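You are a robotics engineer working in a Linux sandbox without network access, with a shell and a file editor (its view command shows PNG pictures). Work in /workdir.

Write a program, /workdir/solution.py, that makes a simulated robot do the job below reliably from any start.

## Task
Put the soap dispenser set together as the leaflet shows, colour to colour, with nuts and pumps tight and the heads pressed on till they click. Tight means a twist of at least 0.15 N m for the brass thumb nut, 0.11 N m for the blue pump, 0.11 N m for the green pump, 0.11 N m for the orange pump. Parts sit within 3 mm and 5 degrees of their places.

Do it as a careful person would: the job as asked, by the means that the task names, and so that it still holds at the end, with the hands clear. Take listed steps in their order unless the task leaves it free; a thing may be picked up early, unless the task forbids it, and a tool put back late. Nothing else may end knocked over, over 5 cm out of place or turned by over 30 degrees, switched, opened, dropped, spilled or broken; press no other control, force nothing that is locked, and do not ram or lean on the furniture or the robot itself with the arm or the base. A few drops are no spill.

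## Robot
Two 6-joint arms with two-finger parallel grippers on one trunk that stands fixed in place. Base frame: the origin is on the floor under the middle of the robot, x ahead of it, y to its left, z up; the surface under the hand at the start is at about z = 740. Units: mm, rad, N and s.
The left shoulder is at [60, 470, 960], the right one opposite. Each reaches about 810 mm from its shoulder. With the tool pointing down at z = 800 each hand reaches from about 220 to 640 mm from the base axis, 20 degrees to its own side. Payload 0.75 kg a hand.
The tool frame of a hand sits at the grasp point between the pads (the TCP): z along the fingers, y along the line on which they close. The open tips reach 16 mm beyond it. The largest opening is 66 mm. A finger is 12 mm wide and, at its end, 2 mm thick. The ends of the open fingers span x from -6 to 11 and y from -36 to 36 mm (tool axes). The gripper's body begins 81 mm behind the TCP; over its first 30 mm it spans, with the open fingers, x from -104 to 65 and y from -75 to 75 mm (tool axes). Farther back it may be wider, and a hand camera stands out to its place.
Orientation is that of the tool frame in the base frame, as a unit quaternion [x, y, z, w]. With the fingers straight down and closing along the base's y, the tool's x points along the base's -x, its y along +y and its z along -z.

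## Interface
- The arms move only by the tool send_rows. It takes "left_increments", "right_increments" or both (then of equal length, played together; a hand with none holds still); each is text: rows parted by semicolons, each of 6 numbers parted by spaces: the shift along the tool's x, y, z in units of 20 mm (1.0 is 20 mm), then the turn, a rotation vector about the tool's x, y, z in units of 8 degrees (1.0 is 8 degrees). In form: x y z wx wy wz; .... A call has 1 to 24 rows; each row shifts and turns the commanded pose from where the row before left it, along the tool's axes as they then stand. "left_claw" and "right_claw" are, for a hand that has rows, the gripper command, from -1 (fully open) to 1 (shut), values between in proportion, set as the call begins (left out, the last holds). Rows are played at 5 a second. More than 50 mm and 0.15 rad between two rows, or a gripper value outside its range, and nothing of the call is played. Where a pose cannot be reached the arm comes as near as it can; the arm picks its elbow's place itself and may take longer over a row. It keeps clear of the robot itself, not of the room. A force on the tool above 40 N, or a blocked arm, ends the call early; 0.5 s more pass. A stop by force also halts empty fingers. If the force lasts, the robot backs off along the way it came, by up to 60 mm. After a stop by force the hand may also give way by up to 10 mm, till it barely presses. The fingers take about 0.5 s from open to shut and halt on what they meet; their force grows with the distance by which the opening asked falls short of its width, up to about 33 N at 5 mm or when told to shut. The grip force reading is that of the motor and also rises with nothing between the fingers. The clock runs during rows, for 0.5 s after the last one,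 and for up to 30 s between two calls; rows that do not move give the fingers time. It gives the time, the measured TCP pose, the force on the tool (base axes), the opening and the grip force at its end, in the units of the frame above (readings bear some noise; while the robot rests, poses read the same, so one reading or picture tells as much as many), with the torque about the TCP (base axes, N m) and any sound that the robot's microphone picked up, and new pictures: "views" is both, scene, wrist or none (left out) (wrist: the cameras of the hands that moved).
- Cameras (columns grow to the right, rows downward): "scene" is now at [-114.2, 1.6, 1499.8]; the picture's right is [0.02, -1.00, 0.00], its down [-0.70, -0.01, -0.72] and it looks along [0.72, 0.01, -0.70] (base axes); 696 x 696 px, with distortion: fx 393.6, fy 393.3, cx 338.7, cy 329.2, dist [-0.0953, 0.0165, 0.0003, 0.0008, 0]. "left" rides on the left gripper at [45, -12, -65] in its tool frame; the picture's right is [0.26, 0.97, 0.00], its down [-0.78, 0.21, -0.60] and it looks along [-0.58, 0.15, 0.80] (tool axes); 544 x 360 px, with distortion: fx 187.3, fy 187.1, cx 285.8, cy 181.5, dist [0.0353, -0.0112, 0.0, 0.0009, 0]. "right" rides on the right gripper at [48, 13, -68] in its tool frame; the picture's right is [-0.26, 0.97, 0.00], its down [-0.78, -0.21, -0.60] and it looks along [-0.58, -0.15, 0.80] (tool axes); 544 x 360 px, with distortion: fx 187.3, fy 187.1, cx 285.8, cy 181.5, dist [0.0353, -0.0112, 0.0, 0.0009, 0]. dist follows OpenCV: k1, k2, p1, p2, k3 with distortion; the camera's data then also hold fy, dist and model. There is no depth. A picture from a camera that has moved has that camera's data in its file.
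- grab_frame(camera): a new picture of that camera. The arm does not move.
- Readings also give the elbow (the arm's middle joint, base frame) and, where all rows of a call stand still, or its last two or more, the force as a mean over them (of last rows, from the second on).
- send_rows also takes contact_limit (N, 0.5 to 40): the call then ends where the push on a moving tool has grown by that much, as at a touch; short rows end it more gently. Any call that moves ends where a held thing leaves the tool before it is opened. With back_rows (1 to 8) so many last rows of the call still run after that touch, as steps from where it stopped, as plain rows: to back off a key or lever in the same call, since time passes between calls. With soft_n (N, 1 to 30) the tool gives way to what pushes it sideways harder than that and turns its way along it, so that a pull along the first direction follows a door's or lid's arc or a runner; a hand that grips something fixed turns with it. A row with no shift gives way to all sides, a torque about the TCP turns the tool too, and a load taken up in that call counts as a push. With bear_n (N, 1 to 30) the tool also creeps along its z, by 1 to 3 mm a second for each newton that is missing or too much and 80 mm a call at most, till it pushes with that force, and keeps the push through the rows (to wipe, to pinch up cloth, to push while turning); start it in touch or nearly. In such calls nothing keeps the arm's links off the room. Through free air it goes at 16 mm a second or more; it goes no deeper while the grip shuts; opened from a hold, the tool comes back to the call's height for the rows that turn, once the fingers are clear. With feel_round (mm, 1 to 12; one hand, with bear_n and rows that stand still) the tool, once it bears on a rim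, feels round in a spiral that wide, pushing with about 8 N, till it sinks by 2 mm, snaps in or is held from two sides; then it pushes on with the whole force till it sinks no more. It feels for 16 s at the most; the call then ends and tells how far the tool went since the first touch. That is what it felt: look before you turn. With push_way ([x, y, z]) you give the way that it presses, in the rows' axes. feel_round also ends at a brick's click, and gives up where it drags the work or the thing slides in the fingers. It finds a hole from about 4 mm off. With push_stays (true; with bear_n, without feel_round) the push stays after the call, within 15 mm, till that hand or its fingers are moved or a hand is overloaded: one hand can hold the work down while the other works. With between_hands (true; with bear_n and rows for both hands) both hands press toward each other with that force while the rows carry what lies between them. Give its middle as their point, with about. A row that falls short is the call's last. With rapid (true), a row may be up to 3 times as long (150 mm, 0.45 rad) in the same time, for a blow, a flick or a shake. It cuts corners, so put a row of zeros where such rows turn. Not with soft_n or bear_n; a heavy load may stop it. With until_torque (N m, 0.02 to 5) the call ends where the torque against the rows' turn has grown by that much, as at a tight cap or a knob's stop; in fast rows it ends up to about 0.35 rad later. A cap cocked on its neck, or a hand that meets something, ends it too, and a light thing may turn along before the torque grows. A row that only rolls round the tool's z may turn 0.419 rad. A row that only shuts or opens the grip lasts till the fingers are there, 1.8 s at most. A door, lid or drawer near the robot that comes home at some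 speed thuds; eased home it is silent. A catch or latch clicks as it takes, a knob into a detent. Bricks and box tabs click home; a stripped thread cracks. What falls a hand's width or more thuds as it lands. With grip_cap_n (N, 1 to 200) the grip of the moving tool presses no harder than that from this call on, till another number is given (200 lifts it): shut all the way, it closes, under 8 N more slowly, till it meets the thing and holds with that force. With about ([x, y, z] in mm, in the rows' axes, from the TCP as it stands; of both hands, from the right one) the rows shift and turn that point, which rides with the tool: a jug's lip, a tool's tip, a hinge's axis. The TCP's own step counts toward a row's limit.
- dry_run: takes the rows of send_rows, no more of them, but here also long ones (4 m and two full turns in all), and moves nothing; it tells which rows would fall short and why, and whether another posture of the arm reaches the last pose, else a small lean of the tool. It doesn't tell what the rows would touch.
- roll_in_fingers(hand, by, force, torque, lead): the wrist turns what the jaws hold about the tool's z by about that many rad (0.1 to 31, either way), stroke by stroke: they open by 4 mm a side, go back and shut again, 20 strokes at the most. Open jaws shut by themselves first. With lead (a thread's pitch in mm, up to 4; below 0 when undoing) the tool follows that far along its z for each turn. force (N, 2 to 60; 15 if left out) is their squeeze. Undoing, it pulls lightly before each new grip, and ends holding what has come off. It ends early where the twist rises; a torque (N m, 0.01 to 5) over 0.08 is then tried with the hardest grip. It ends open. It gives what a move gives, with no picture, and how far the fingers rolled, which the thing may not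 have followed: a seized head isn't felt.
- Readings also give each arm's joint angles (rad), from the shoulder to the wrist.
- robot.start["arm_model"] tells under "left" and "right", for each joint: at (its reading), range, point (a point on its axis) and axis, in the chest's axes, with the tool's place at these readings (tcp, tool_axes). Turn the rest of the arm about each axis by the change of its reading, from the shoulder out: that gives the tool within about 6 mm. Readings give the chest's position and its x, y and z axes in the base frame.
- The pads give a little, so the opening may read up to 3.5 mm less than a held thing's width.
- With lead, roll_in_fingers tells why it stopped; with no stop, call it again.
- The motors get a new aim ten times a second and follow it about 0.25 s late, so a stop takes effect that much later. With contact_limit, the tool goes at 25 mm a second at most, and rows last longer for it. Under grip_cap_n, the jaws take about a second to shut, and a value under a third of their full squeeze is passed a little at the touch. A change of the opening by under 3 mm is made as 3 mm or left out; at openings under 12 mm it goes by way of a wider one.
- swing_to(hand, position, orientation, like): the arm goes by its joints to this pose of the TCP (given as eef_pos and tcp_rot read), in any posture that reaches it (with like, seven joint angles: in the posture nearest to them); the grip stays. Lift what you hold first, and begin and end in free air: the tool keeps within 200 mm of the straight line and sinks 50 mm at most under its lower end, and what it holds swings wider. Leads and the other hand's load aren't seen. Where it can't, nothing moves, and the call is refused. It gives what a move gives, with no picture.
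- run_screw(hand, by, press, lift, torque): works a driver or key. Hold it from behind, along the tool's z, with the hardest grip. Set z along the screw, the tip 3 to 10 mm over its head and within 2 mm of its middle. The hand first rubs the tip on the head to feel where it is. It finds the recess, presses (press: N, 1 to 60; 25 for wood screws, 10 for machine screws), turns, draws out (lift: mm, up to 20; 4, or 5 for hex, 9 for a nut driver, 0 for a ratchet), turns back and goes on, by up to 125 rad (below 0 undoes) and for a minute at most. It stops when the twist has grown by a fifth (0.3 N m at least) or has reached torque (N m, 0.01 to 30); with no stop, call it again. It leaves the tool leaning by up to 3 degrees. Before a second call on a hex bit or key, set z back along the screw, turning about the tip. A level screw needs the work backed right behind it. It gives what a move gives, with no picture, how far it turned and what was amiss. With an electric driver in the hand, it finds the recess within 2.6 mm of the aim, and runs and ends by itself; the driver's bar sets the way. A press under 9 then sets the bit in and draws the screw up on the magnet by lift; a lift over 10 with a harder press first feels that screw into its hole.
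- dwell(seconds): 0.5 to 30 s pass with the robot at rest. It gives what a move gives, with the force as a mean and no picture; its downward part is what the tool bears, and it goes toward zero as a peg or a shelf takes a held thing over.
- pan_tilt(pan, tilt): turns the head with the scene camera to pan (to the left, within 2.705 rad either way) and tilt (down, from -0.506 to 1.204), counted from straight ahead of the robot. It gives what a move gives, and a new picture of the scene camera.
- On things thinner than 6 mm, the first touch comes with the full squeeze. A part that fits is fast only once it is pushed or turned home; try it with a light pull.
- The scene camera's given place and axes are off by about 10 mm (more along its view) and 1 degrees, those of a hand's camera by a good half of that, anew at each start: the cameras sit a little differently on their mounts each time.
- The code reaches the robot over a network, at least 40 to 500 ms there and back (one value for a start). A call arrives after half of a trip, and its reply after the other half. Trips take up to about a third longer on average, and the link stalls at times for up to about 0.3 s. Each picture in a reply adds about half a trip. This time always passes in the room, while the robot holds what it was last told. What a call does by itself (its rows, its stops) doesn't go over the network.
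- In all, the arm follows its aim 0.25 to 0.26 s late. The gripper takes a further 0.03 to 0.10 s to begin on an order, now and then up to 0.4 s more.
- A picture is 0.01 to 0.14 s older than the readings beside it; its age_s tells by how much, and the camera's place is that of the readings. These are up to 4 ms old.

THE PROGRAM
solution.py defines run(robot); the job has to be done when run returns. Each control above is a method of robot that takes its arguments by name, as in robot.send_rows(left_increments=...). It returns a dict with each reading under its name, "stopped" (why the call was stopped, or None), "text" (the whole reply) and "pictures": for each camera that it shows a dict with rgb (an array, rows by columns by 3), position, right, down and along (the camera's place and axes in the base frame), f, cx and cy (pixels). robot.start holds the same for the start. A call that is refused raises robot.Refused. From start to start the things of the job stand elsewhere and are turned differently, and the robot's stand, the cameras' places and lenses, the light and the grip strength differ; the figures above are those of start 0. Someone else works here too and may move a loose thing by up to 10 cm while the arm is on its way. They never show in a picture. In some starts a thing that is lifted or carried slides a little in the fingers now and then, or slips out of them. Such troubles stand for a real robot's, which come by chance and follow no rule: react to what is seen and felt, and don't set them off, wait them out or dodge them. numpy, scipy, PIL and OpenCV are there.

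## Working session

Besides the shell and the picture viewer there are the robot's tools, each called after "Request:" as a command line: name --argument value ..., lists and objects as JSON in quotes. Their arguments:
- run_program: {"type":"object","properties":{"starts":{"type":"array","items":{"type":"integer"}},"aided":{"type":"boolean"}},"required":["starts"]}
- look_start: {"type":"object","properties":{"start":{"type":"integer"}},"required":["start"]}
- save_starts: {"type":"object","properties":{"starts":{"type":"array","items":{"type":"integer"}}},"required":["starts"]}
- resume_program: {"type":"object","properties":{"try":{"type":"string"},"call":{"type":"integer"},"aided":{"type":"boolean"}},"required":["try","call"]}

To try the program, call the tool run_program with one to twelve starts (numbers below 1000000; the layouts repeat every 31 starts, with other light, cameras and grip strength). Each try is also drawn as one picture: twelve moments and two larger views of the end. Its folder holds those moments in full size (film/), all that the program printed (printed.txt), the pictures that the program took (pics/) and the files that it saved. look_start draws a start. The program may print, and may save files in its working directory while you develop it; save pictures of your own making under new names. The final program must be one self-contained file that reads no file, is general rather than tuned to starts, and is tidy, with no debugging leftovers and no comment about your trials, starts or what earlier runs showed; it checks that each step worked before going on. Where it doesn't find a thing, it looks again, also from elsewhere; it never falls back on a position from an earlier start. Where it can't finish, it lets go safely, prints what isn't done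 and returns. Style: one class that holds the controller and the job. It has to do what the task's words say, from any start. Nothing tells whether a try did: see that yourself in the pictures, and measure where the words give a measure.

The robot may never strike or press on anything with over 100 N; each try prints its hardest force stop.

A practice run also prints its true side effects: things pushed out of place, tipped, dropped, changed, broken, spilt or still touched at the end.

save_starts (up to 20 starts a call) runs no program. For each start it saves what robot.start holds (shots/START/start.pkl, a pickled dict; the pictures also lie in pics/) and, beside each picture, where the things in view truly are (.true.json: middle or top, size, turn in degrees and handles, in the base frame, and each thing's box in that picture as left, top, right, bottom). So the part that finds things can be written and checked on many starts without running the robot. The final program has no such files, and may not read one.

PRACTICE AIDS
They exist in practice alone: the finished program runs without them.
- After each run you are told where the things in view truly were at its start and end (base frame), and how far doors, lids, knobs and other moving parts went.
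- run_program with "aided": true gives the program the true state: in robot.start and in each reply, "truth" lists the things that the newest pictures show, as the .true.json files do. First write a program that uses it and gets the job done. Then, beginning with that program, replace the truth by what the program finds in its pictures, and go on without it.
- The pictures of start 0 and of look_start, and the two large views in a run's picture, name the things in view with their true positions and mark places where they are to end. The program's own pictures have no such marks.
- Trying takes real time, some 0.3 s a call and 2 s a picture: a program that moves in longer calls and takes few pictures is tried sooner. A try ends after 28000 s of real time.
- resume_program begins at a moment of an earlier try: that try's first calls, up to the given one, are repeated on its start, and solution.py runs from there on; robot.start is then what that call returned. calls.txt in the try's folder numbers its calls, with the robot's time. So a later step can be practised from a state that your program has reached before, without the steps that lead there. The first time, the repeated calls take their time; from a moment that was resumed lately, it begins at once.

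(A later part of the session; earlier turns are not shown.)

View /workdir/runs/073_start216/film.png

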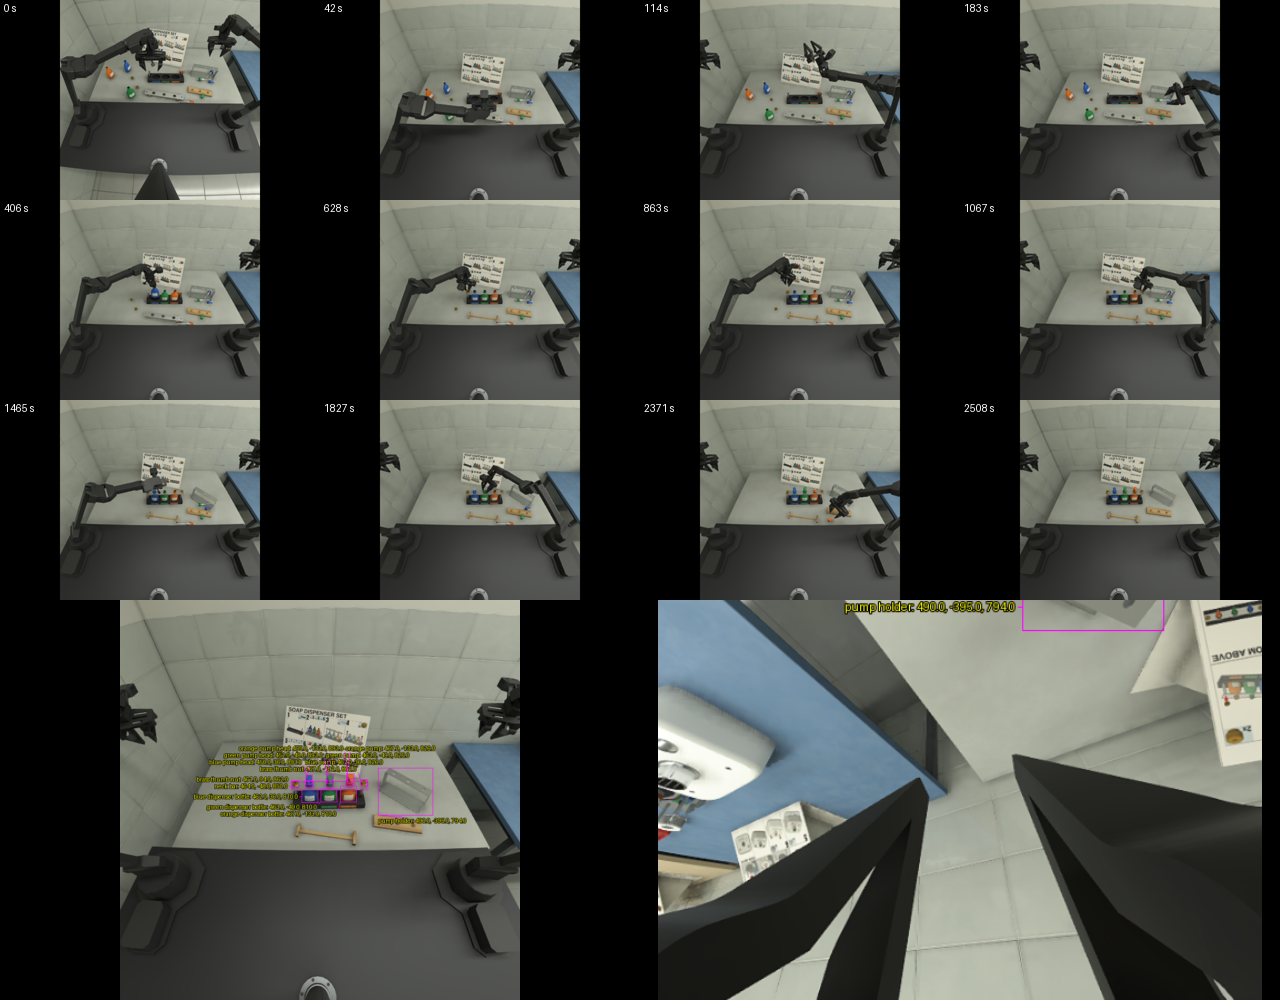

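```bash
cd /workdir && wc -l src/* && cat src/h_job.py
```

```text
   281 src/a_geom.py
   141 src/b_shapes.py
   295 src/c_vision.py
   162 src/c_wsearch.py
   449 src/d_plan.py
   270 src/e_motion.py
   211 src/f_survey.py
   467 src/g_handling.py
   272 src/h_job.py
     4 src/z_run.py
  2552 total
    # ---- the job

    def holder_of(self, name):
        return next((hand for hand, arm in self.arms.items() if arm.held == name), None)

    def best_pick(self, name, later=None):
        thing, things = self.things[name], self.obstacles(name)
        return first_free(self.ranked(pick_moves(thing.shape, thing.T, self.goals(name), things, later, self.area)),
                          thing.shape, things)

    def fetch(self, name, later=None):
        """Gets a part into a hand, unless it is in one."""
        for _ in range(5):
            if self.holder_of(name):
                return self.holder_of(name)
            move = self.best_pick(name, later)
            if move:
                self.pick_up(name, move)
            else:
                self.make_way(name)
        raise Setback(f"the {name} can't be got at")

    def make_way(self, name):
        """Looks again at a part that the hands can't get at, or else moves the thing that keeps them from it."""
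        if name not in self.searched:
            return self.search(name)
        thing = self.things[name]
        costs = {}
        for other in [other for other in ORDER + list(DRAGS) if other != name and other not in self.fitted]:
            room = clearance(part_balls(thing.shape), thing.T[None], [self.things[other]], floor=0, ample=140)[0]
            if room < 140:
                cost = min(pick_cost(thing.shape, thing.T, self.obstacles(name, other)), 50)
                costs[other] = cost + room / 30 + 10 * (other in self.searched)
        for other in sorted(costs, key=costs.get):
            if other in DRAGS:
                move = self.best_drag(other, self.freeing_goals(other, name))
                if move:
                    return self.clear_and_drag(other, move)
            elif costs[other] < 60 and self.best_pick(other, self.obstacles(other)):
                return self.set_aside(other, self.obstacles(other))
        self.rake(name)

    def rake(self, name):
        """Draws a part out of a tight place with the fingertips."""
        thing, things = self.things[name], self.obstacles(name)
        move = first_free(self.ranked(rake_moves(thing.shape, thing.T, things)), thing.shape, things, False)
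        if move is None:
            raise Setback(f"the {name} can't be got at")
        hand = move.hand
        self.reach_for(name, move)
        self.lost.add(name)
        touch = shifted(self.target(hand), -RAKE.hover * UP)
        self.slide(hand, touch, 3, push=[0, 0, -move.push, 0, 0, 0])
        self.slide(hand, shifted(touch, move.way), 5)
        self.slide(hand, shifted(touch, move.way + 2 * RAKE.hover * UP), 6, push=NO_PUSH)
        thing.T = shifted(thing.T, move.way)
        self.withdraw(hand)
        self.search(name)

    def after_drag(self, name, goal, part):
        """A part's pose and the things around it, once a fixture has been dragged to a goal."""
        fixture = self.things[name]
        motion = goal @ inverse(fixture.T)
        after = {key: Record(shape=other.shape, T=motion @ other.T) if key == name or rides_on(fixture, other) else other
                 for key, other in self.things.items()}
        return after.pop(part).T, list(after.values())

    def clear_and_drag(self, name, move):
        """Drags a fixture out of the way; but first sets aside a part that it would shut in."""
        for part in [part for part in ORDER if part not in self.fitted]:
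            thing, (T, later) = self.things[part], self.after_drag(name, move.goal, part)
            if (pick_cost(thing.shape, T, later) > max(pick_cost(thing.shape, thing.T, self.obstacles(part)) + 2, 6)
                    and self.best_pick(part, later)):
                return self.set_aside(part, later)
        self.dragged.setdefault(name, self.things[name].T)
        return self.drag(name, move)

    def freeing_goals(self, name, part):
        """Where to drag a fixture so that a part can be taken, the best place first."""
        fixture, goals = self.things[name], []
        for far in DRAGS[name].distances:
            for goal in drag_goals(fixture, far):
                inside = (self.area[:, :2] @ goal[:2, 3] + self.area[:, 2]).max() < 70
                if inside and sweeps_clear(fixture, goal, self.obstacles(name)):
                    cost = pick_cost(SHAPES[part], *self.after_drag(name, goal, part))
                    goals.append((cost + far / 50 + 2 * abs(heading(goal @ inverse(fixture.T))), goal))
            if sum(cost < 6 for cost, _ in goals) > 2:
                break
        return [goal for cost, goal in sorted(goals, key=lambda entry: entry[0])[:25] if np.isfinite(cost)]

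    def best_drag(self, name, goals):
        """The grasp that drags a fixture to the first of some goals that an arm can bring it to."""
        fixture, things = self.things[name], self.obstacles(name)
        for goal in goals:
            move = first_free(self.ranked(drag_moves(fixture, goal, things)), fixture.shape, things, False)
            if move:
                move.goal = goal
                return move
        return None

    def drag(self, name, move):
        """Drags a fixture over the table, with what lies on it."""
        hand, fixture = move.hand, self.things[name]
        riders = [key for key in ORDER if key not in self.fitted and rides_on(fixture, self.things[key])]
        self.take(name, move)
        start, hold = fixture.T, inverse(fixture.T) @ self.target(hand)
        goal = pose(rot_z(heading(move.goal @ inverse(start))) @ start[:3, :3], np.r_[move.goal[:2, 3], start[2, 3]])
        self.lost.update([name] + riders)
        self.follow(hand, [T @ hold for T in straight(start, goal, 6)])
        behind = apply(self.target(hand), PAD) - apply(self.tool(hand), PAD)
        self.slide(hand, shifted(self.target(hand), behind * [1, 1, 0]), 4)
        self.let_go(hand)
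        for key in riders:
            self.things[key].T = fixture.T @ inverse(start) @ self.things[key].T
        self.withdraw(hand)
        for key in [name] + riders:
            self.search(key)
        self.homes[name] = fixture.T

    def put_back(self, name):
        """Drags a fixture that was in the way back to where it stood, if need be in stages."""
        fixture, home = self.things[name], self.dragged[name]

        def astray(T):
            return max(np.linalg.norm((home - T)[:2, 3]) / DRAGS[name].leeway,
                       abs(wrap(heading(home) - heading(T), np.pi)) / np.radians(18))

        for _ in range(5):
            if astray(fixture.T) < 1:
                return
            goals = [goal for far in DRAGS[name].distances for goal in drag_goals(fixture, far)]
            if fixture.shape is not STAND:
                turn = wrap(heading(home) - heading(fixture.T), np.pi)
                back = nudged(fixture.T, np.r_[(home - fixture.T)[:2, 3], 0, 0, 0, turn])
                goals += [shifted(back, way) for way in [0, *ring(10, 10, 0, sides=8), *ring(22, 22, 0, sides=8)]]
            nearer = [goal for goal in sorted(goals, key=astray)[:60] if astray(goal) < astray(fixture.T) - 0.25]
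            move = self.best_drag(name, (goal for goal in nearer if sweeps_clear(fixture, goal, self.obstacles(name))))
            if move is None:
                break
            self.drag(name, move)
        raise Setback(f"the {name} can't be put back")

    def set_aside(self, name, later):
        hand = self.fetch(name, later)
        move = self.stopover(hand, later)
        self.lay_down(hand, move)
        if move is None:
            raise Setback(f"there is no place for the {name}")

    def by_its_turn(self, name):
        """The things around a part when its turn comes, with the stand having crept toward it."""
        off = apply(inverse(self.things["stand"].T), self.things[name].T[:3, 3])
        creep = self.things["stand"].T[:3, :3] @ unit(np.r_[off[0], off[1] - np.clip(off[1], -160, 160), 0]) * CREEP
        places = {key: min(self.goals(key), key=lambda goal: goal[0])[1] for key in ORDER[:ORDER.index(name)]}
        places["stand"] = self.things["stand"].T
        return [Record(shape=other.shape, T=shifted(places[key], creep)) if key in places else other
                for key, other in self.things.items() if key != name]

    def keep_in_reach(self, name):
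        """Moves a part that would be hard to get at when its turn comes."""
        thing, later = self.things[name], self.by_its_turn(name)
        now = pick_cost(thing.shape, thing.T, self.obstacles(name))
        if self.holder_of(name) or pick_cost(thing.shape, thing.T, later) > np.clip(now + 3, 8, 12):
            self.set_aside(name, later)

    def fit(self, name):
        """Seats a part, by way of the table where the first grip won't do, and makes it fast.

        An earlier part that has been knocked off its seat comes first.
        """
        for earlier in ORDER[:ORDER.index(name)]:
            if earlier not in self.fitted:
                self.empty_hands(earlier)
                self.fit(earlier)
        for count in range(5):
            if name in self.fitted:
                break
            hand = self.fetch(name)
            direct = self.fitting(hand)
            detour = None if direct and direct.cost < DETOUR + 5 else self.stopover(hand)
            if direct and (detour is None or direct.cost < detour.cost + DETOUR * count):
                self.seat(name, direct)
            else:
                self.lay_down(hand, detour)
                self.failed += [] if detour else [self.trying]
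        if name not in self.fitted:
            raise Setback(f"the {name} can't be brought to its place")
        kind = SHAPES[name].kind
        if kind in THREADS and name not in self.fast:
            self.tighten(name)
        if kind == "head" and name not in self.fast:
            self.press_on(name)
        if kind == "head":
            self.face_front(name)
        self.done.add(name)

    def free_hands(self):
        """Notes what isn't held any more, lets go of what is fixed, and draws the hands back from it."""
        for hand, arm in self.arms.items():
            if np.abs(arm.goal - PARKED).max() < 0.1 and not arm.held:
                continue
            self.play(hand, [self.joints(hand)] * 3, push=NO_PUSH)
            if arm.held:
                self.place(arm.held, self.tool(hand) @ arm.grip)
                if self.is_empty(hand):
                    self.lost.add(arm.held)
                    arm.held = None
                elif arm.held in self.fitted or arm.held not in ORDER:
                    self.let_go(hand)
            if not arm.held and self.gap(hand) < 32:
                self.set_gap(hand, self.gap(hand) + SLACK)
            self.swing(hand, self.joints(hand))
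            if clearance(self.balls(hand), self.target(hand)[None], self.obstacles())[0] < 15:
                self.withdraw(hand)

    def empty_hands(self, kept=None):
        for hand, arm in self.arms.items():
            if arm.held not in (None, kept):
                self.lay_down(hand, self.stopover(hand))

    def recover(self, subject=None):
        """After a setback: gets the hands clear, looks for what has got away, and puts down all but the step's subject."""
        self.free_hands()
        if "neck bar" in self.lost:
            self.lost.update(["stand"] + self.fitted)
        for name in sorted(self.lost, key=list(SHAPES).index):
            self.search(name)
        self.empty_hands(subject)

    def attempt(self, step, *arguments):
        """Runs a step, and after a setback again."""
        self.failed, self.searched = [], set()
        for count in range(8):
            self.trying = None
            try:
                if count:
                    self.recover(*arguments)
                return step(*arguments)
            except (Setback, ValueError, LookupError, self.robot.Refused) as setback:
                print(setback)
                reason = str(setback)
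                self.failed += [self.trying] if self.trying else []
        raise Setback(reason)

    def assemble(self):
        self.attempt(self.survey)
        for name in ORDER[4:]:
            self.attempt(self.keep_in_reach, name)
        for name in ORDER:
            self.attempt(self.fit, name)

    def rest_arms(self):
        self.empty_hands()
        for hand in HANDS:
            self.park(hand)

    def work(self):
        """Does the job; where it can't, it leaves all in a safe state and says what is left."""
        left = []
        try:
            self.assemble()
        except Setback as setback:
            left.append(f"{setback}; not fitted: " + ", ".join(name for name in ORDER if name not in self.done))
            self.lost.clear()
            with suppress(Setback):
                self.free_hands()
        for step in [(self.rest_arms,)] + [(self.put_back, name) for name in self.dragged] + [(self.rest_arms,)]:
            try:
                self.attempt(*step)
            except Setback as setback:
                left.append(str(setback))
        print("Not done: " + "; ".join(left) if left else "The set is put together.")
```

```bash
cd /workdir && cat src/g_handling.py
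```

```text
    # ---- taking things up and putting them down

    def refit(self, name, views, spread=None, least=0.35):
        """Fits a thing anew to views from near by; the fit says whether it is seen about where it was thought to be."""
        thing = self.things[name]
        if spread is None and (thing.shape.kind not in RESTING or thing.shape is BAR):
            spread = (4, 4, 0.8, 0.002, 0.002, 0.02)
        T = thing.T
        if name in self.fitted:
            T = self.upright(name)
        elif thing.shape.kind not in RESTING:
            T = pose(rot_z(heading(T)), np.r_[T[:2, 3], TABLE])
        shape, blockers = self.looks_of(name)

        def fit_from(start):
            return fit_part(views, shape, start, spread, reaches=(9, 6, 4, 3, 2), blockers=blockers)

        fit, nudges, bonus = fit_from(T), [], 0.03
        if name == "stand" and 0.1 < fit.share < 0.5:
            nudges, bonus = [np.r_[way, 0, 0, turn] for way in ring(8, 8, 0, sides=6) for turn in (0.025, -0.025)], 0.12
        elif shape.kind == "head" and name in self.fitted:
            nudges = [np.r_[np.zeros(5), turn] for turn in (0.11, -0.11)]
        rivals = [fit] + [fit_from(nudged(T, nudge)) for nudge in nudges]
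        fit = max(rivals, key=lambda rival: rival.share + bonus * (rival is rivals[0]))
        fit.seen = fit.share > least
        if fit.seen:
            self.place(name, fit.T)
        return fit

    def upright(self, name):
        """The pose of a fitted part, level and at the height that its seat gives it."""
        T = self.things[name].T
        return pose(rot_z(heading(T)), np.r_[T[:2, 3], self.seat_of(name)[2, 3] - self.sunk[name]])

    def glimpse(self, name, views):
        """Refits a thing, and first the stand if it is fitted to that."""
        if name not in self.fitted:
            return self.refit(name, views)
        stand, fit = self.refit("stand", views), self.refit(name, views, (2, 2, 2, 0.01, 0.01, 0.1))
        fit.absent = stand.absent
        return fit

    def sight(self, name, views):
        """Refits a thing that has to be there.

        The stand may be hidden once it has been looked for; a part that has stirred may have toppled.
        """
        fit = self.glimpse(name, views)
        if name in ["stand"] + self.fitted:
            there = fit.seen or ("stand" in self.searched and not fit.absent)
        else:
            stirred = name in ORDER and (fit.share < 0.55 or np.linalg.norm(fit.x[:3]) > 6)
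            there = fit.seen and not (stirred and name not in self.searched)
        if not there:
            self.lost.update([name] + ["stand"] * (name in self.fitted))
            raise Setback(f"the {name} isn't as it was")

    def peek(self, hand, name, view):
        """A view from a little aside, where the held part hides less of a thing."""
        thing, T = self.things[name], self.target(hand)

        def shown(way):
            moved = Record(**{**vars(view), "T": shifted(view.T, way)})
            return len(outline(moved, thing.shape, thing.T, self.obstacles(name))[0]) / (np.linalg.norm(way) + 100)

        for way in sorted((way for far in (65, 100) for way in ring(far, far, 10, sides=8)), key=shown, reverse=True):
            if way_out(hand, self.arms[hand].goal, self.balls(hand), self.obstacles(), [[way]]):
                self.slide(hand, shifted(T, way), 12)
                view = self.look(hand)
                self.slide(hand, T, 12)
                break
        return view

    def ranked(self, moves):
        """Moves from the best to the worst; those like one that has gone wrong cost more."""
        for move in moves:
            move.cost += 3 * sum(move.hand == bad.hand and np.abs(move.q - bad.q).max() < 0.35 for bad in self.failed)
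        return sorted(moves, key=lambda move: move.cost)

    def reach_for(self, name, move):
        """Brings the open hand round a thing, correcting by sight."""
        hand, thing, self.trying = move.hand, self.things[name], move
        self.set_gap(hand, move.opening)
        self.travel(hand, move.entry.q)
        views = [self.look(hand)]
        self.sight(name, views)
        for stop in move.entry.stops[-2::-1]:
            self.slide(hand, thing.T @ inverse(move.T) @ stop, 10)
            views.append(self.look(hand))
            self.sight(name, views)
        for other, neighbour in self.things.items():
            near = np.linalg.norm(apply(neighbour.T, neighbour.shape.corners) - thing.T[:3, 3], axis=1).min() < 110
            if near and other not in (name, "leaflet", *self.fitted) and name not in self.fitted:
                self.refit(other, views, least=0.5)
        way = straight(self.target(hand), thing.T @ move.grasp, 8)
        if clearance(hand_balls(move.opening), np.array(way), self.obstacles()).min() < 0.3:
            raise Setback(f"there is no room to take the {name} that way")
        self.follow(hand, way)
        self.settle(hand)

    def take(self, name, move):
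        """Grips a thing and measures how it sits in the fingers."""
        hand, arm, thing = move.hand, self.arms[move.hand], self.things[name]
        self.reach_for(name, move)
        self.set_gap(hand, 0, grip_cap_n=FULL_GRIP)
        arm.held, arm.grip = name, inverse(self.tool(hand)) @ thing.T
        arm.grip[1, 3] -= apply(arm.grip, apply(move.grasp, PAD))[1]
        arm.hold = Record(move=move, grip=arm.grip, swell=None, unseen=0)
        return self.look(hand)

    def pick_up(self, name, move):
        self.take(name, move)
        self.withdraw(move.hand)
        self.look_at_hold(move.hand, self.arms[move.hand].grip)

    def let_go(self, hand):
        """Takes the strain off the arm and opens the fingers."""
        arm = self.arms[hand]
        self.place(arm.held, self.tool(hand) @ arm.grip)
        arm.held = None
        self.play(hand, [self.joints(hand)] * 2, push=NO_PUSH)
        self.set_gap(hand, arm.hold.move.opening)

    def give_up_hold(self, hand):
        """Marks a hold as unfit for seating, so that the part is taken anew; False if that was tried often enough."""
        move = self.arms[hand].hold.move
        if not move.fits or len(self.failed) > 3:
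            return False
        move.fits = False
        self.failed.append(move)
        return True

    def look_at_hold(self, hand, grip):
        """A new view; it is a setback if the held part has slipped far from a grip, or its hold can't be trusted."""
        view, arm = self.look(hand), self.arms[hand]
        slid = np.linalg.norm(apply(arm.grip @ arm.hold.move.grasp, PAD) - PAD)
        if (arm.hold.unseen > 1 or slid > 7.5) and self.give_up_hold(hand):
            raise Setback(f"the {arm.held} isn't held well enough")
        slip = to_vector(pose(None, -PAD) @ arm.grip @ inverse(grip) @ pose(None, PAD))
        if np.linalg.norm(slip[:3]) > 7 or np.linalg.norm(slip[3:]) > 0.2:
            raise Setback(f"the {arm.held} has slipped in the fingers")
        return view

    def hold_table(self, hand, grip):
        """A grip of the held part, as a table of grasps."""
        arm = self.arms[hand]
        row = Record(**{**vars(arm.hold.move), "pose": inverse(grip), "cost": 0})
        return table_of(self.things[arm.held].shape.kind, [row])

    def stopover(self, hand, later=None):
        """The best way to lay the held part down, to be taken up anew or later on.

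        A pump that is held by its tube droops, and is righted by the table.
        """
        arm = self.arms[hand]
        thing, things, taken = self.things[arm.held], self.obstacles(), arm.hold.move
        hold = self.hold_table(hand, inverse(taken.grasp) if taken.width < 5 else arm.grip)
        if thing.shape is BAR:
            places = [(0, self.homes[arm.held])]
        else:
            places = free_places(thing.shape, taken.T, things + (later or []), self.area)
        fittings = fitting_costs(thing.shape, self.goals(arm.held), later or things)
        stops = stopovers(thing.shape, places, [(hand, hold, 0)], fittings, later or things)
        return first_free(self.ranked(put_moves(hand, hold, stops, things, 40, DETOUR)), thing.shape, things)

    def lay_down(self, hand, move):
        """Lays the held part down; with no move for it, back where it was taken from."""
        arm = self.arms[hand]
        move = self.trying = move or arm.hold.move
        name, thing, grip = arm.held, self.things[arm.held], arm.grip
        self.travel(hand, move.lift.q)
        self.look_at_hold(hand, grip)
        tool = move.T @ move.grasp
        floor, lowest = (apply(T, thing.shape.corners)[:, 2].min() for T in (move.T, tool @ arm.grip))
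        with suppress(Setback):
            for stop in move.lift.stops[-2::-1]:
                self.slide(hand, stop, 10)
            self.slide(hand, shifted(tool, (np.clip(max(floor, TABLE) - lowest, -5, 8) - 1.5) * UP), 6)
        if np.linalg.norm((self.tool(hand) - tool)[:3, 3]) > 25:
            raise Setback(f"the {name} can't be laid down there")
        self.let_go(hand)
        thing.T = move.T
        self.lost.add(name)
        self.withdraw(hand)
        self.search(name)

    # ---- fitting the parts

    def support_of(self, name):
        colour, kind = name.split()
        return {"pump": colour + " bottle", "head": colour + " pump"}.get(kind, "stand")

    def seat_of(self, name):
        """Where a part sits before it is tightened or pressed; pumps and heads go by what bears them."""
        seat = self.things["stand"].T @ pose(None, (0, *SEATS[name]))
        support = self.support_of(name)
        if support in self.fitted:
            bearer = self.things[support]
            seat[:2, 3] = apply(bearer.T, (0, 0, bearer.shape.high[2]))[:2]
        return seat

    def goals(self, name):
        """The poses in which a part may be seated, each with a cost. A head can be turned to the front afterwards."""
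        seat = self.seat_of(name)
        if SHAPES[name].kind != "head":
            return [(0, seat)]
        return [(abs(turn) / 150 + 1.5 * (turn != 0), seat @ pose(rot_z(np.radians(180 + turn))))
                for turn in range(-180, 180, 30)]

    def fitting(self, hand):
        """The best way to bring the held part down onto its seat."""
        name = self.arms[hand].held
        hold, lift = self.hold_table(hand, self.arms[hand].grip), LIFT[SHAPES[name].kind]
        for move in self.ranked(put_moves(hand, hold, self.goals(name), self.obstacles(), lift, hold.fitting)):
            tool = forward(hand, move.q)
            move.rise = joint_path(hand, straight(tool, shifted(tool, (lift + 10) * UP), 15), move.q)
            if move.rise:
                return move
        return None

    def seated(self, hand):
        """The tool's pose with the held part on its seat."""
        arm = self.arms[hand]
        return self.seat_of(arm.held) @ arm.hold.on_seat @ inverse(arm.grip)

    def off_seat(self, hand):
        """How far the held part is from its seat."""
        return ((self.tool(hand) - self.seated(hand)) @ self.arms[hand].grip)[:3, 3]

    def peck(self, hand, goal, mouth, stir):
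        """Lifts the tool, lowers it toward a goal, stirs, and lowers it on."""
        start, above, below = self.target(hand), shifted(goal, mouth.hover * UP), shifted(goal, mouth.lower * UP)
        stops = [start, shifted(start, max(above[2, 3] - start[2, 3], 0) * UP), above, shifted(goal, mouth.upper * UP)]
        poses = [T for a, b, step in zip(stops, stops[1:], (6, 8, 3)) for T in straight(a, b, step)]
        pushes = [0] * len(poses)
        for a in np.arange(1, 8 * stir.rounds + 1) * np.pi / 4:
            level, width = between(stops[-1], below, a / (2 * np.pi * stir.rounds)), min(a / (9 * stir.rounds - 7.5), 1)
            poses.append(shifted(turned_about(level, apply(goal, PAD), width * stir.turn * np.sin(2 * a)),
                                 width * stir.radius * np.array([np.cos(a), np.sin(a), 0])))
            pushes.append(stir.push)
        poses += [below] * 2 if stir.shove else straight(below, shifted(below, -3 * UP), 3)
        pushes += [stir.shove] * (len(poses) - len(pushes))
        self.follow(hand, poses, push=np.outer(pushes, [0, 0, -1, 0, 0, 0]))

    def hover(self, hand, height):
        """Holds the part over its seat and looks at both."""
        arm = self.arms[hand]
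        self.slide(hand, shifted(self.seated(hand), height * UP), 8, push=NO_PUSH)
        arm.hold.views = arm.hold.views[-2:] + [self.look_at_hold(hand, arm.hold.planned)]
        self.glimpse(self.support_of(arm.held), arm.hold.views)

    def lower_tube(self, hand):
        """Feels for the neck with a pump's tube, which is only in it if nothing stops it or holds it aside."""
        top, across = max(TUBE_LEVELS), self.target(hand)[:3, 1] * [1, 1, 0]
        for count, (ahead, aside) in enumerate(TUBE_TRIALS):
            if count % 3 == 0:
                self.hover(hand, top)
            trial = ahead * np.cross(across, UP) + aside * across
            for height, share in TUBE_LEVELS.items():
                aim = height * UP + share * trial
                self.slide(hand, shifted(self.seated(hand), aim), 5)
                miss = self.off_seat(hand) - aim
                if height < top and (miss[2] > 4.5 or np.linalg.norm(miss) > 6):
                    self.slide(hand, shifted(self.seated(hand), trial + top * UP), 8)
                    break
            else:
                return
        raise Setback("the tube doesn't find the neck")

    def enter(self, hand):
        """Feels for the mouth that the held part has to pass, along a widening spiral, and sets the part home."""
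        arm = self.arms[hand]
        kind = SHAPES[arm.held].kind
        mouth, stir = MOUTHS[kind], STIRS[kind]
        hover, upper, _, entered = mouth
        for count in range(15):
            if count % 4 == 0:
                self.hover(hand, hover)
            if count % 4 == 0 and kind in RIMS:
                aside, top = RIMS[kind]
                goal = self.seated(hand)
                self.peck(hand, shifted(goal, aside * (-1) ** (count // 4) * goal[:3, 1]), mouth, stir._replace(rounds=0))
                arm.hold.on_seat[2, 3] = np.clip(arm.hold.on_seat[2, 3] + self.off_seat(hand)[2] - top, -3.5, 4.5)
            way = np.array([np.cos(2.4 * count), np.sin(2.4 * count), 0])
            self.peck(hand, shifted(self.seated(hand), stir.apart * np.sqrt(count) * way), mouth, stir)
            if entered < self.off_seat(hand)[2] < min(upper, entered + 7) and not stir.shove:
                self.slide(hand, shifted(self.seated(hand), self.off_seat(hand) * [1, 1, 0] + (entered - 5) * UP), 4)
            if self.off_seat(hand)[2] < entered:
                break
        else:
            raise Setback(f"the {arm.held} doesn't go in")
        for _ in range(3):
            self.slide(hand, shifted(self.seated(hand), self.off_seat(hand) * [1, 1, 0] - 2.5 * UP), 4, push=NO_PUSH)
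            if self.off_seat(hand)[2] < 2:
                break
            self.peck(hand, self.target(hand), Mouth(0, 0, 0, 0), stir)

    def seat(self, name, move):
        """Sets the held part on its counterpart, by sight and by feel. A head stays in the fingers to be pressed on."""
        hand, arm, kind, self.trying = move.hand, self.arms[move.hand], SHAPES[name].kind, move
        hold, support = arm.hold, self.support_of(name)
        spin = pose(rot_z(heading(inverse(self.seat_of(name)) @ move.T)))
        hold.on_seat, hold.planned = spin.copy(), arm.grip
        self.travel(hand, move.rise[-1])
        hold.views = [self.look_at_hold(hand, hold.planned)]
        if kind == "bar" or not self.glimpse(support, hold.views).seen:
            hold.views.append(self.peek(hand, support, hold.views[0]))
            self.sight(support, hold.views)
        try:
            if kind == "pump":
                self.lower_tube(hand)
            self.enter(hand)
        except Setback:
            self.lost.add("stand")
            self.give_up_hold(hand)
            rise = forward(hand, move.rise[-1])[2, 3] - self.target(hand)[2, 3]
            self.slide(hand, shifted(self.target(hand), rise * UP), 8, push=NO_PUSH)
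            raise
        self.fitted.append(name)
        self.things[name].T, self.sunk[name] = self.seat_of(name) @ spin, 0.0
        if kind != "head" or move.width != TURNED_WIDTH[kind] or lean(self.tool(hand)) < 115:
            self.let_go(hand)
            self.things[name].T = self.seat_of(name) @ spin
            self.leave(hand, name)

    def sits(self, name, views, least=0.4):
        """Whether a part is seen to sit upright in its place."""
        self.refit("stand", views)
        fit = self.refit(name, views, (2, 2, 4, 0.03, 0.03, 0.1), least)
        off = fit.T[:3, 3] - self.seat_of(name)[:3, 3] + self.sunk[name] * UP
        highest = max(MOUTHS[SHAPES[name].kind].entered, 5)
        return fit.seen and np.abs(off[:2]).max() < 6 and -8 < off[2] < highest and lean(fit.T) < 6

    def leave(self, hand, name):
        """Draws the open hand back from a fitted part, and checks that it sits right."""
        self.withdraw(hand)
        if not self.sits(name, [self.look(hand)], 0.5):
            self.lost.update((name, "stand"))
            raise Setback(f"the {name} doesn't seem to sit right")
        self.things[name].T = self.upright(name)

    # ---- turning and pressing

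    def swing_round(self, hand, axis, angle, step=0.14, **options):
        """Turns the tool about the vertical through a point, and tells how far it got."""
        start = self.target(hand)
        turns = np.linspace(0, angle, int(abs(angle) / step) + 2)[1:]
        self.follow(hand, [turned_about(start, axis, turn) for turn in turns], **options)
        return angle / 2 + wrap(heading(self.target(hand) @ inverse(start)) - angle / 2)

    def best_turn(self, name, angles):
        thing, things = self.things[name], self.obstacles(name)
        move = first_free(self.ranked(turn_moves(thing.shape, thing.T, angles, things)), thing.shape, things, False)
        if move is None:
            raise Setback(f"no hand can turn the {name}")
        return move

    def tighten(self, name):
        """Runs a nut or pump down with a light grip till it is snug, then turns it firmly till it twice holds the twist."""
        thing, thread = self.things[name], THREADS[SHAPES[name].kind]
        move = self.best_turn(name, [-LONG_STROKE])
        hand, firm = move.hand, thread.firm
        snug, proofs, turned = False, 0, 0.0
        self.reach_for(name, move)
        while turned < 4 * np.pi * thread.travel / thread.pitch + 6 * SHORT_STROKE:
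            self.centre_on(name, move)
            self.set_gap(hand, 0, grip_cap_n=firm if snug else thread.light)
            gap = self.gap(hand)
            if gap < move.width - 6:
                self.lost.update((name, "stand"))
                raise Setback(f"the fingers miss the {name}")
            angle = self.swing_round(hand, thing.T[:3, 3], max(move.angle, -SHORT_STROKE) if snug else move.angle,
                                     SHORT_STROKE / 23.5 if snug else 0.14, until_torque=thread.tight if snug else SNUG)
            stopped, turned = bool(self.reading["stopped"]), turned - angle
            self.sunk[name] = min(self.sunk[name] - angle * thread.pitch / (2 * np.pi), thread.travel)
            far_down = self.sunk[name] > 0.8 * thread.travel
            held = stopped or (far_down and self.gap(hand) < gap - 1.2)
            if snug and not stopped:
                firm = min(1.25 * firm, thread.firmest)
            proofs = proofs + held if snug else 0
            snug = held or (snug and far_down)
            self.set_gap(hand, move.opening)
            if stopped:
                self.swing(hand, self.joints(hand))
            if proofs == 2:
                if self.sunk[name] < thread.travel / 3 and not self.failed:
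                    raise Setback(f"the {name} stops too early")
                self.fast.add(name)
                self.sunk[name] = thread.travel
                return self.leave(hand, name)
            self.swing_round(hand, thing.T[:3, 3], -angle)
        raise Setback(f"the {name} doesn't get tight")

    def centre_on(self, name, move):
        """Sets the open hand on a part's axis, a little toward where the stand began, so that it doesn't wander."""
        hand, thing = move.hand, self.things[name]
        self.glimpse(name, [self.look(hand)])
        thing.T = pose(move.T[:3, :3], self.upright(name)[:3, 3])
        home = apply(self.homes["stand"], (0, *SEATS[name])) - thing.T[:3, 3]
        self.slide(hand, shifted(thing.T @ move.grasp, np.clip(0.25 * home, -2, 2) * [1, 1, 0]), 5)
        self.settle(hand)

    def askew(self, name):
        """The turn that brings a head's spout to the front."""
        return wrap(heading(self.things["stand"].T) + np.pi - heading(self.things[name].T))

    def press_on(self, name):
        """Presses a seated head down till it clicks, in the grip that it came in or in a new one."""
        for _ in range(3):
            if not self.holder_of(name):
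                self.take(name, self.best_turn(name, [0.2, -0.2]))
            hand = self.holder_of(name)
            if any(self.press(hand, force) for force in SNAP_FORCES):
                self.fast.add(name)
                self.sunk[name] = SNAP_TRAVEL
            self.swing(hand, self.joints(hand))
            self.let_go(hand)
            self.leave(hand, name)
            if name in self.fast:
                return
        raise Setback(f"the {name} doesn't click")

    def face_front(self, name):
        """Turns a head's spout to the front, and presses it right down, where it can't stand askew."""
        thing = self.things[name]
        for count in range(7):
            angle = self.askew(name)
            ways = [way + np.sign(way) * 2 * BOTTLE_PLAY for way in (angle, angle - 2 * np.pi * np.sign(angle))]
            move = self.best_turn(name, ways)
            hand = move.hand
            self.take(name, move)
            self.swing_round(hand, thing.T[:3, 3], move.angle)
            self.refit("stand", [self.look(hand)])
            squared = abs(self.askew(name)) < 0.3
            if squared:
                self.press(hand, HOME_FORCE)
                squared = self.square_up(hand, name) or count > 2
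            self.let_go(hand)
            self.leave(hand, name)
            if squared and abs(self.askew(name)) < np.radians(3):
                return
        raise Setback(f"the {name} doesn't face the front")

    def square_up(self, hand, name):
        """Gives a held head its last turns; False if the hand strayed in them, which makes the bottle bind.

        The bottle goes along as far as its play in the well lets it. So the turns take it to the end of that play,
        and from there to the middle.
        """
        self.slide(hand, self.tool(hand))
        side, places = np.sign(self.askew(name)), []
        for beyond in (-2.5 * side * BOTTLE_PLAY, side * BOTTLE_PLAY, 0):
            self.swing_round(hand, self.things[name].T[:3, 3], self.askew(name) + beyond, 0.04)
            self.refit("stand", [self.look(hand)])
            places.append(apply(self.tool(hand), PAD)[:2])
        return np.linalg.norm(np.ptp(places, axis=0)) < 5.5

    def press(self, hand, force):
        """Presses straight down and eases off again in one move; True if that made a click."""
        pushes = np.outer([0.2, 0.4, 0.6, 0.7, 0.8, 0.9, 1, 1, 1, 0.8, 0.6, 0.4, 0.2, 0, 0], [0, 0, -force, 0, 0, 0])
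        down = joint_path(hand, [shifted(self.tool(hand), -3 * UP)], self.arms[hand].goal)
        try:
            self.play(hand, down * len(pushes), push=pushes)
        except Setback as setback:
            print(setback)
        return "snap" in self.reading["text"]
```

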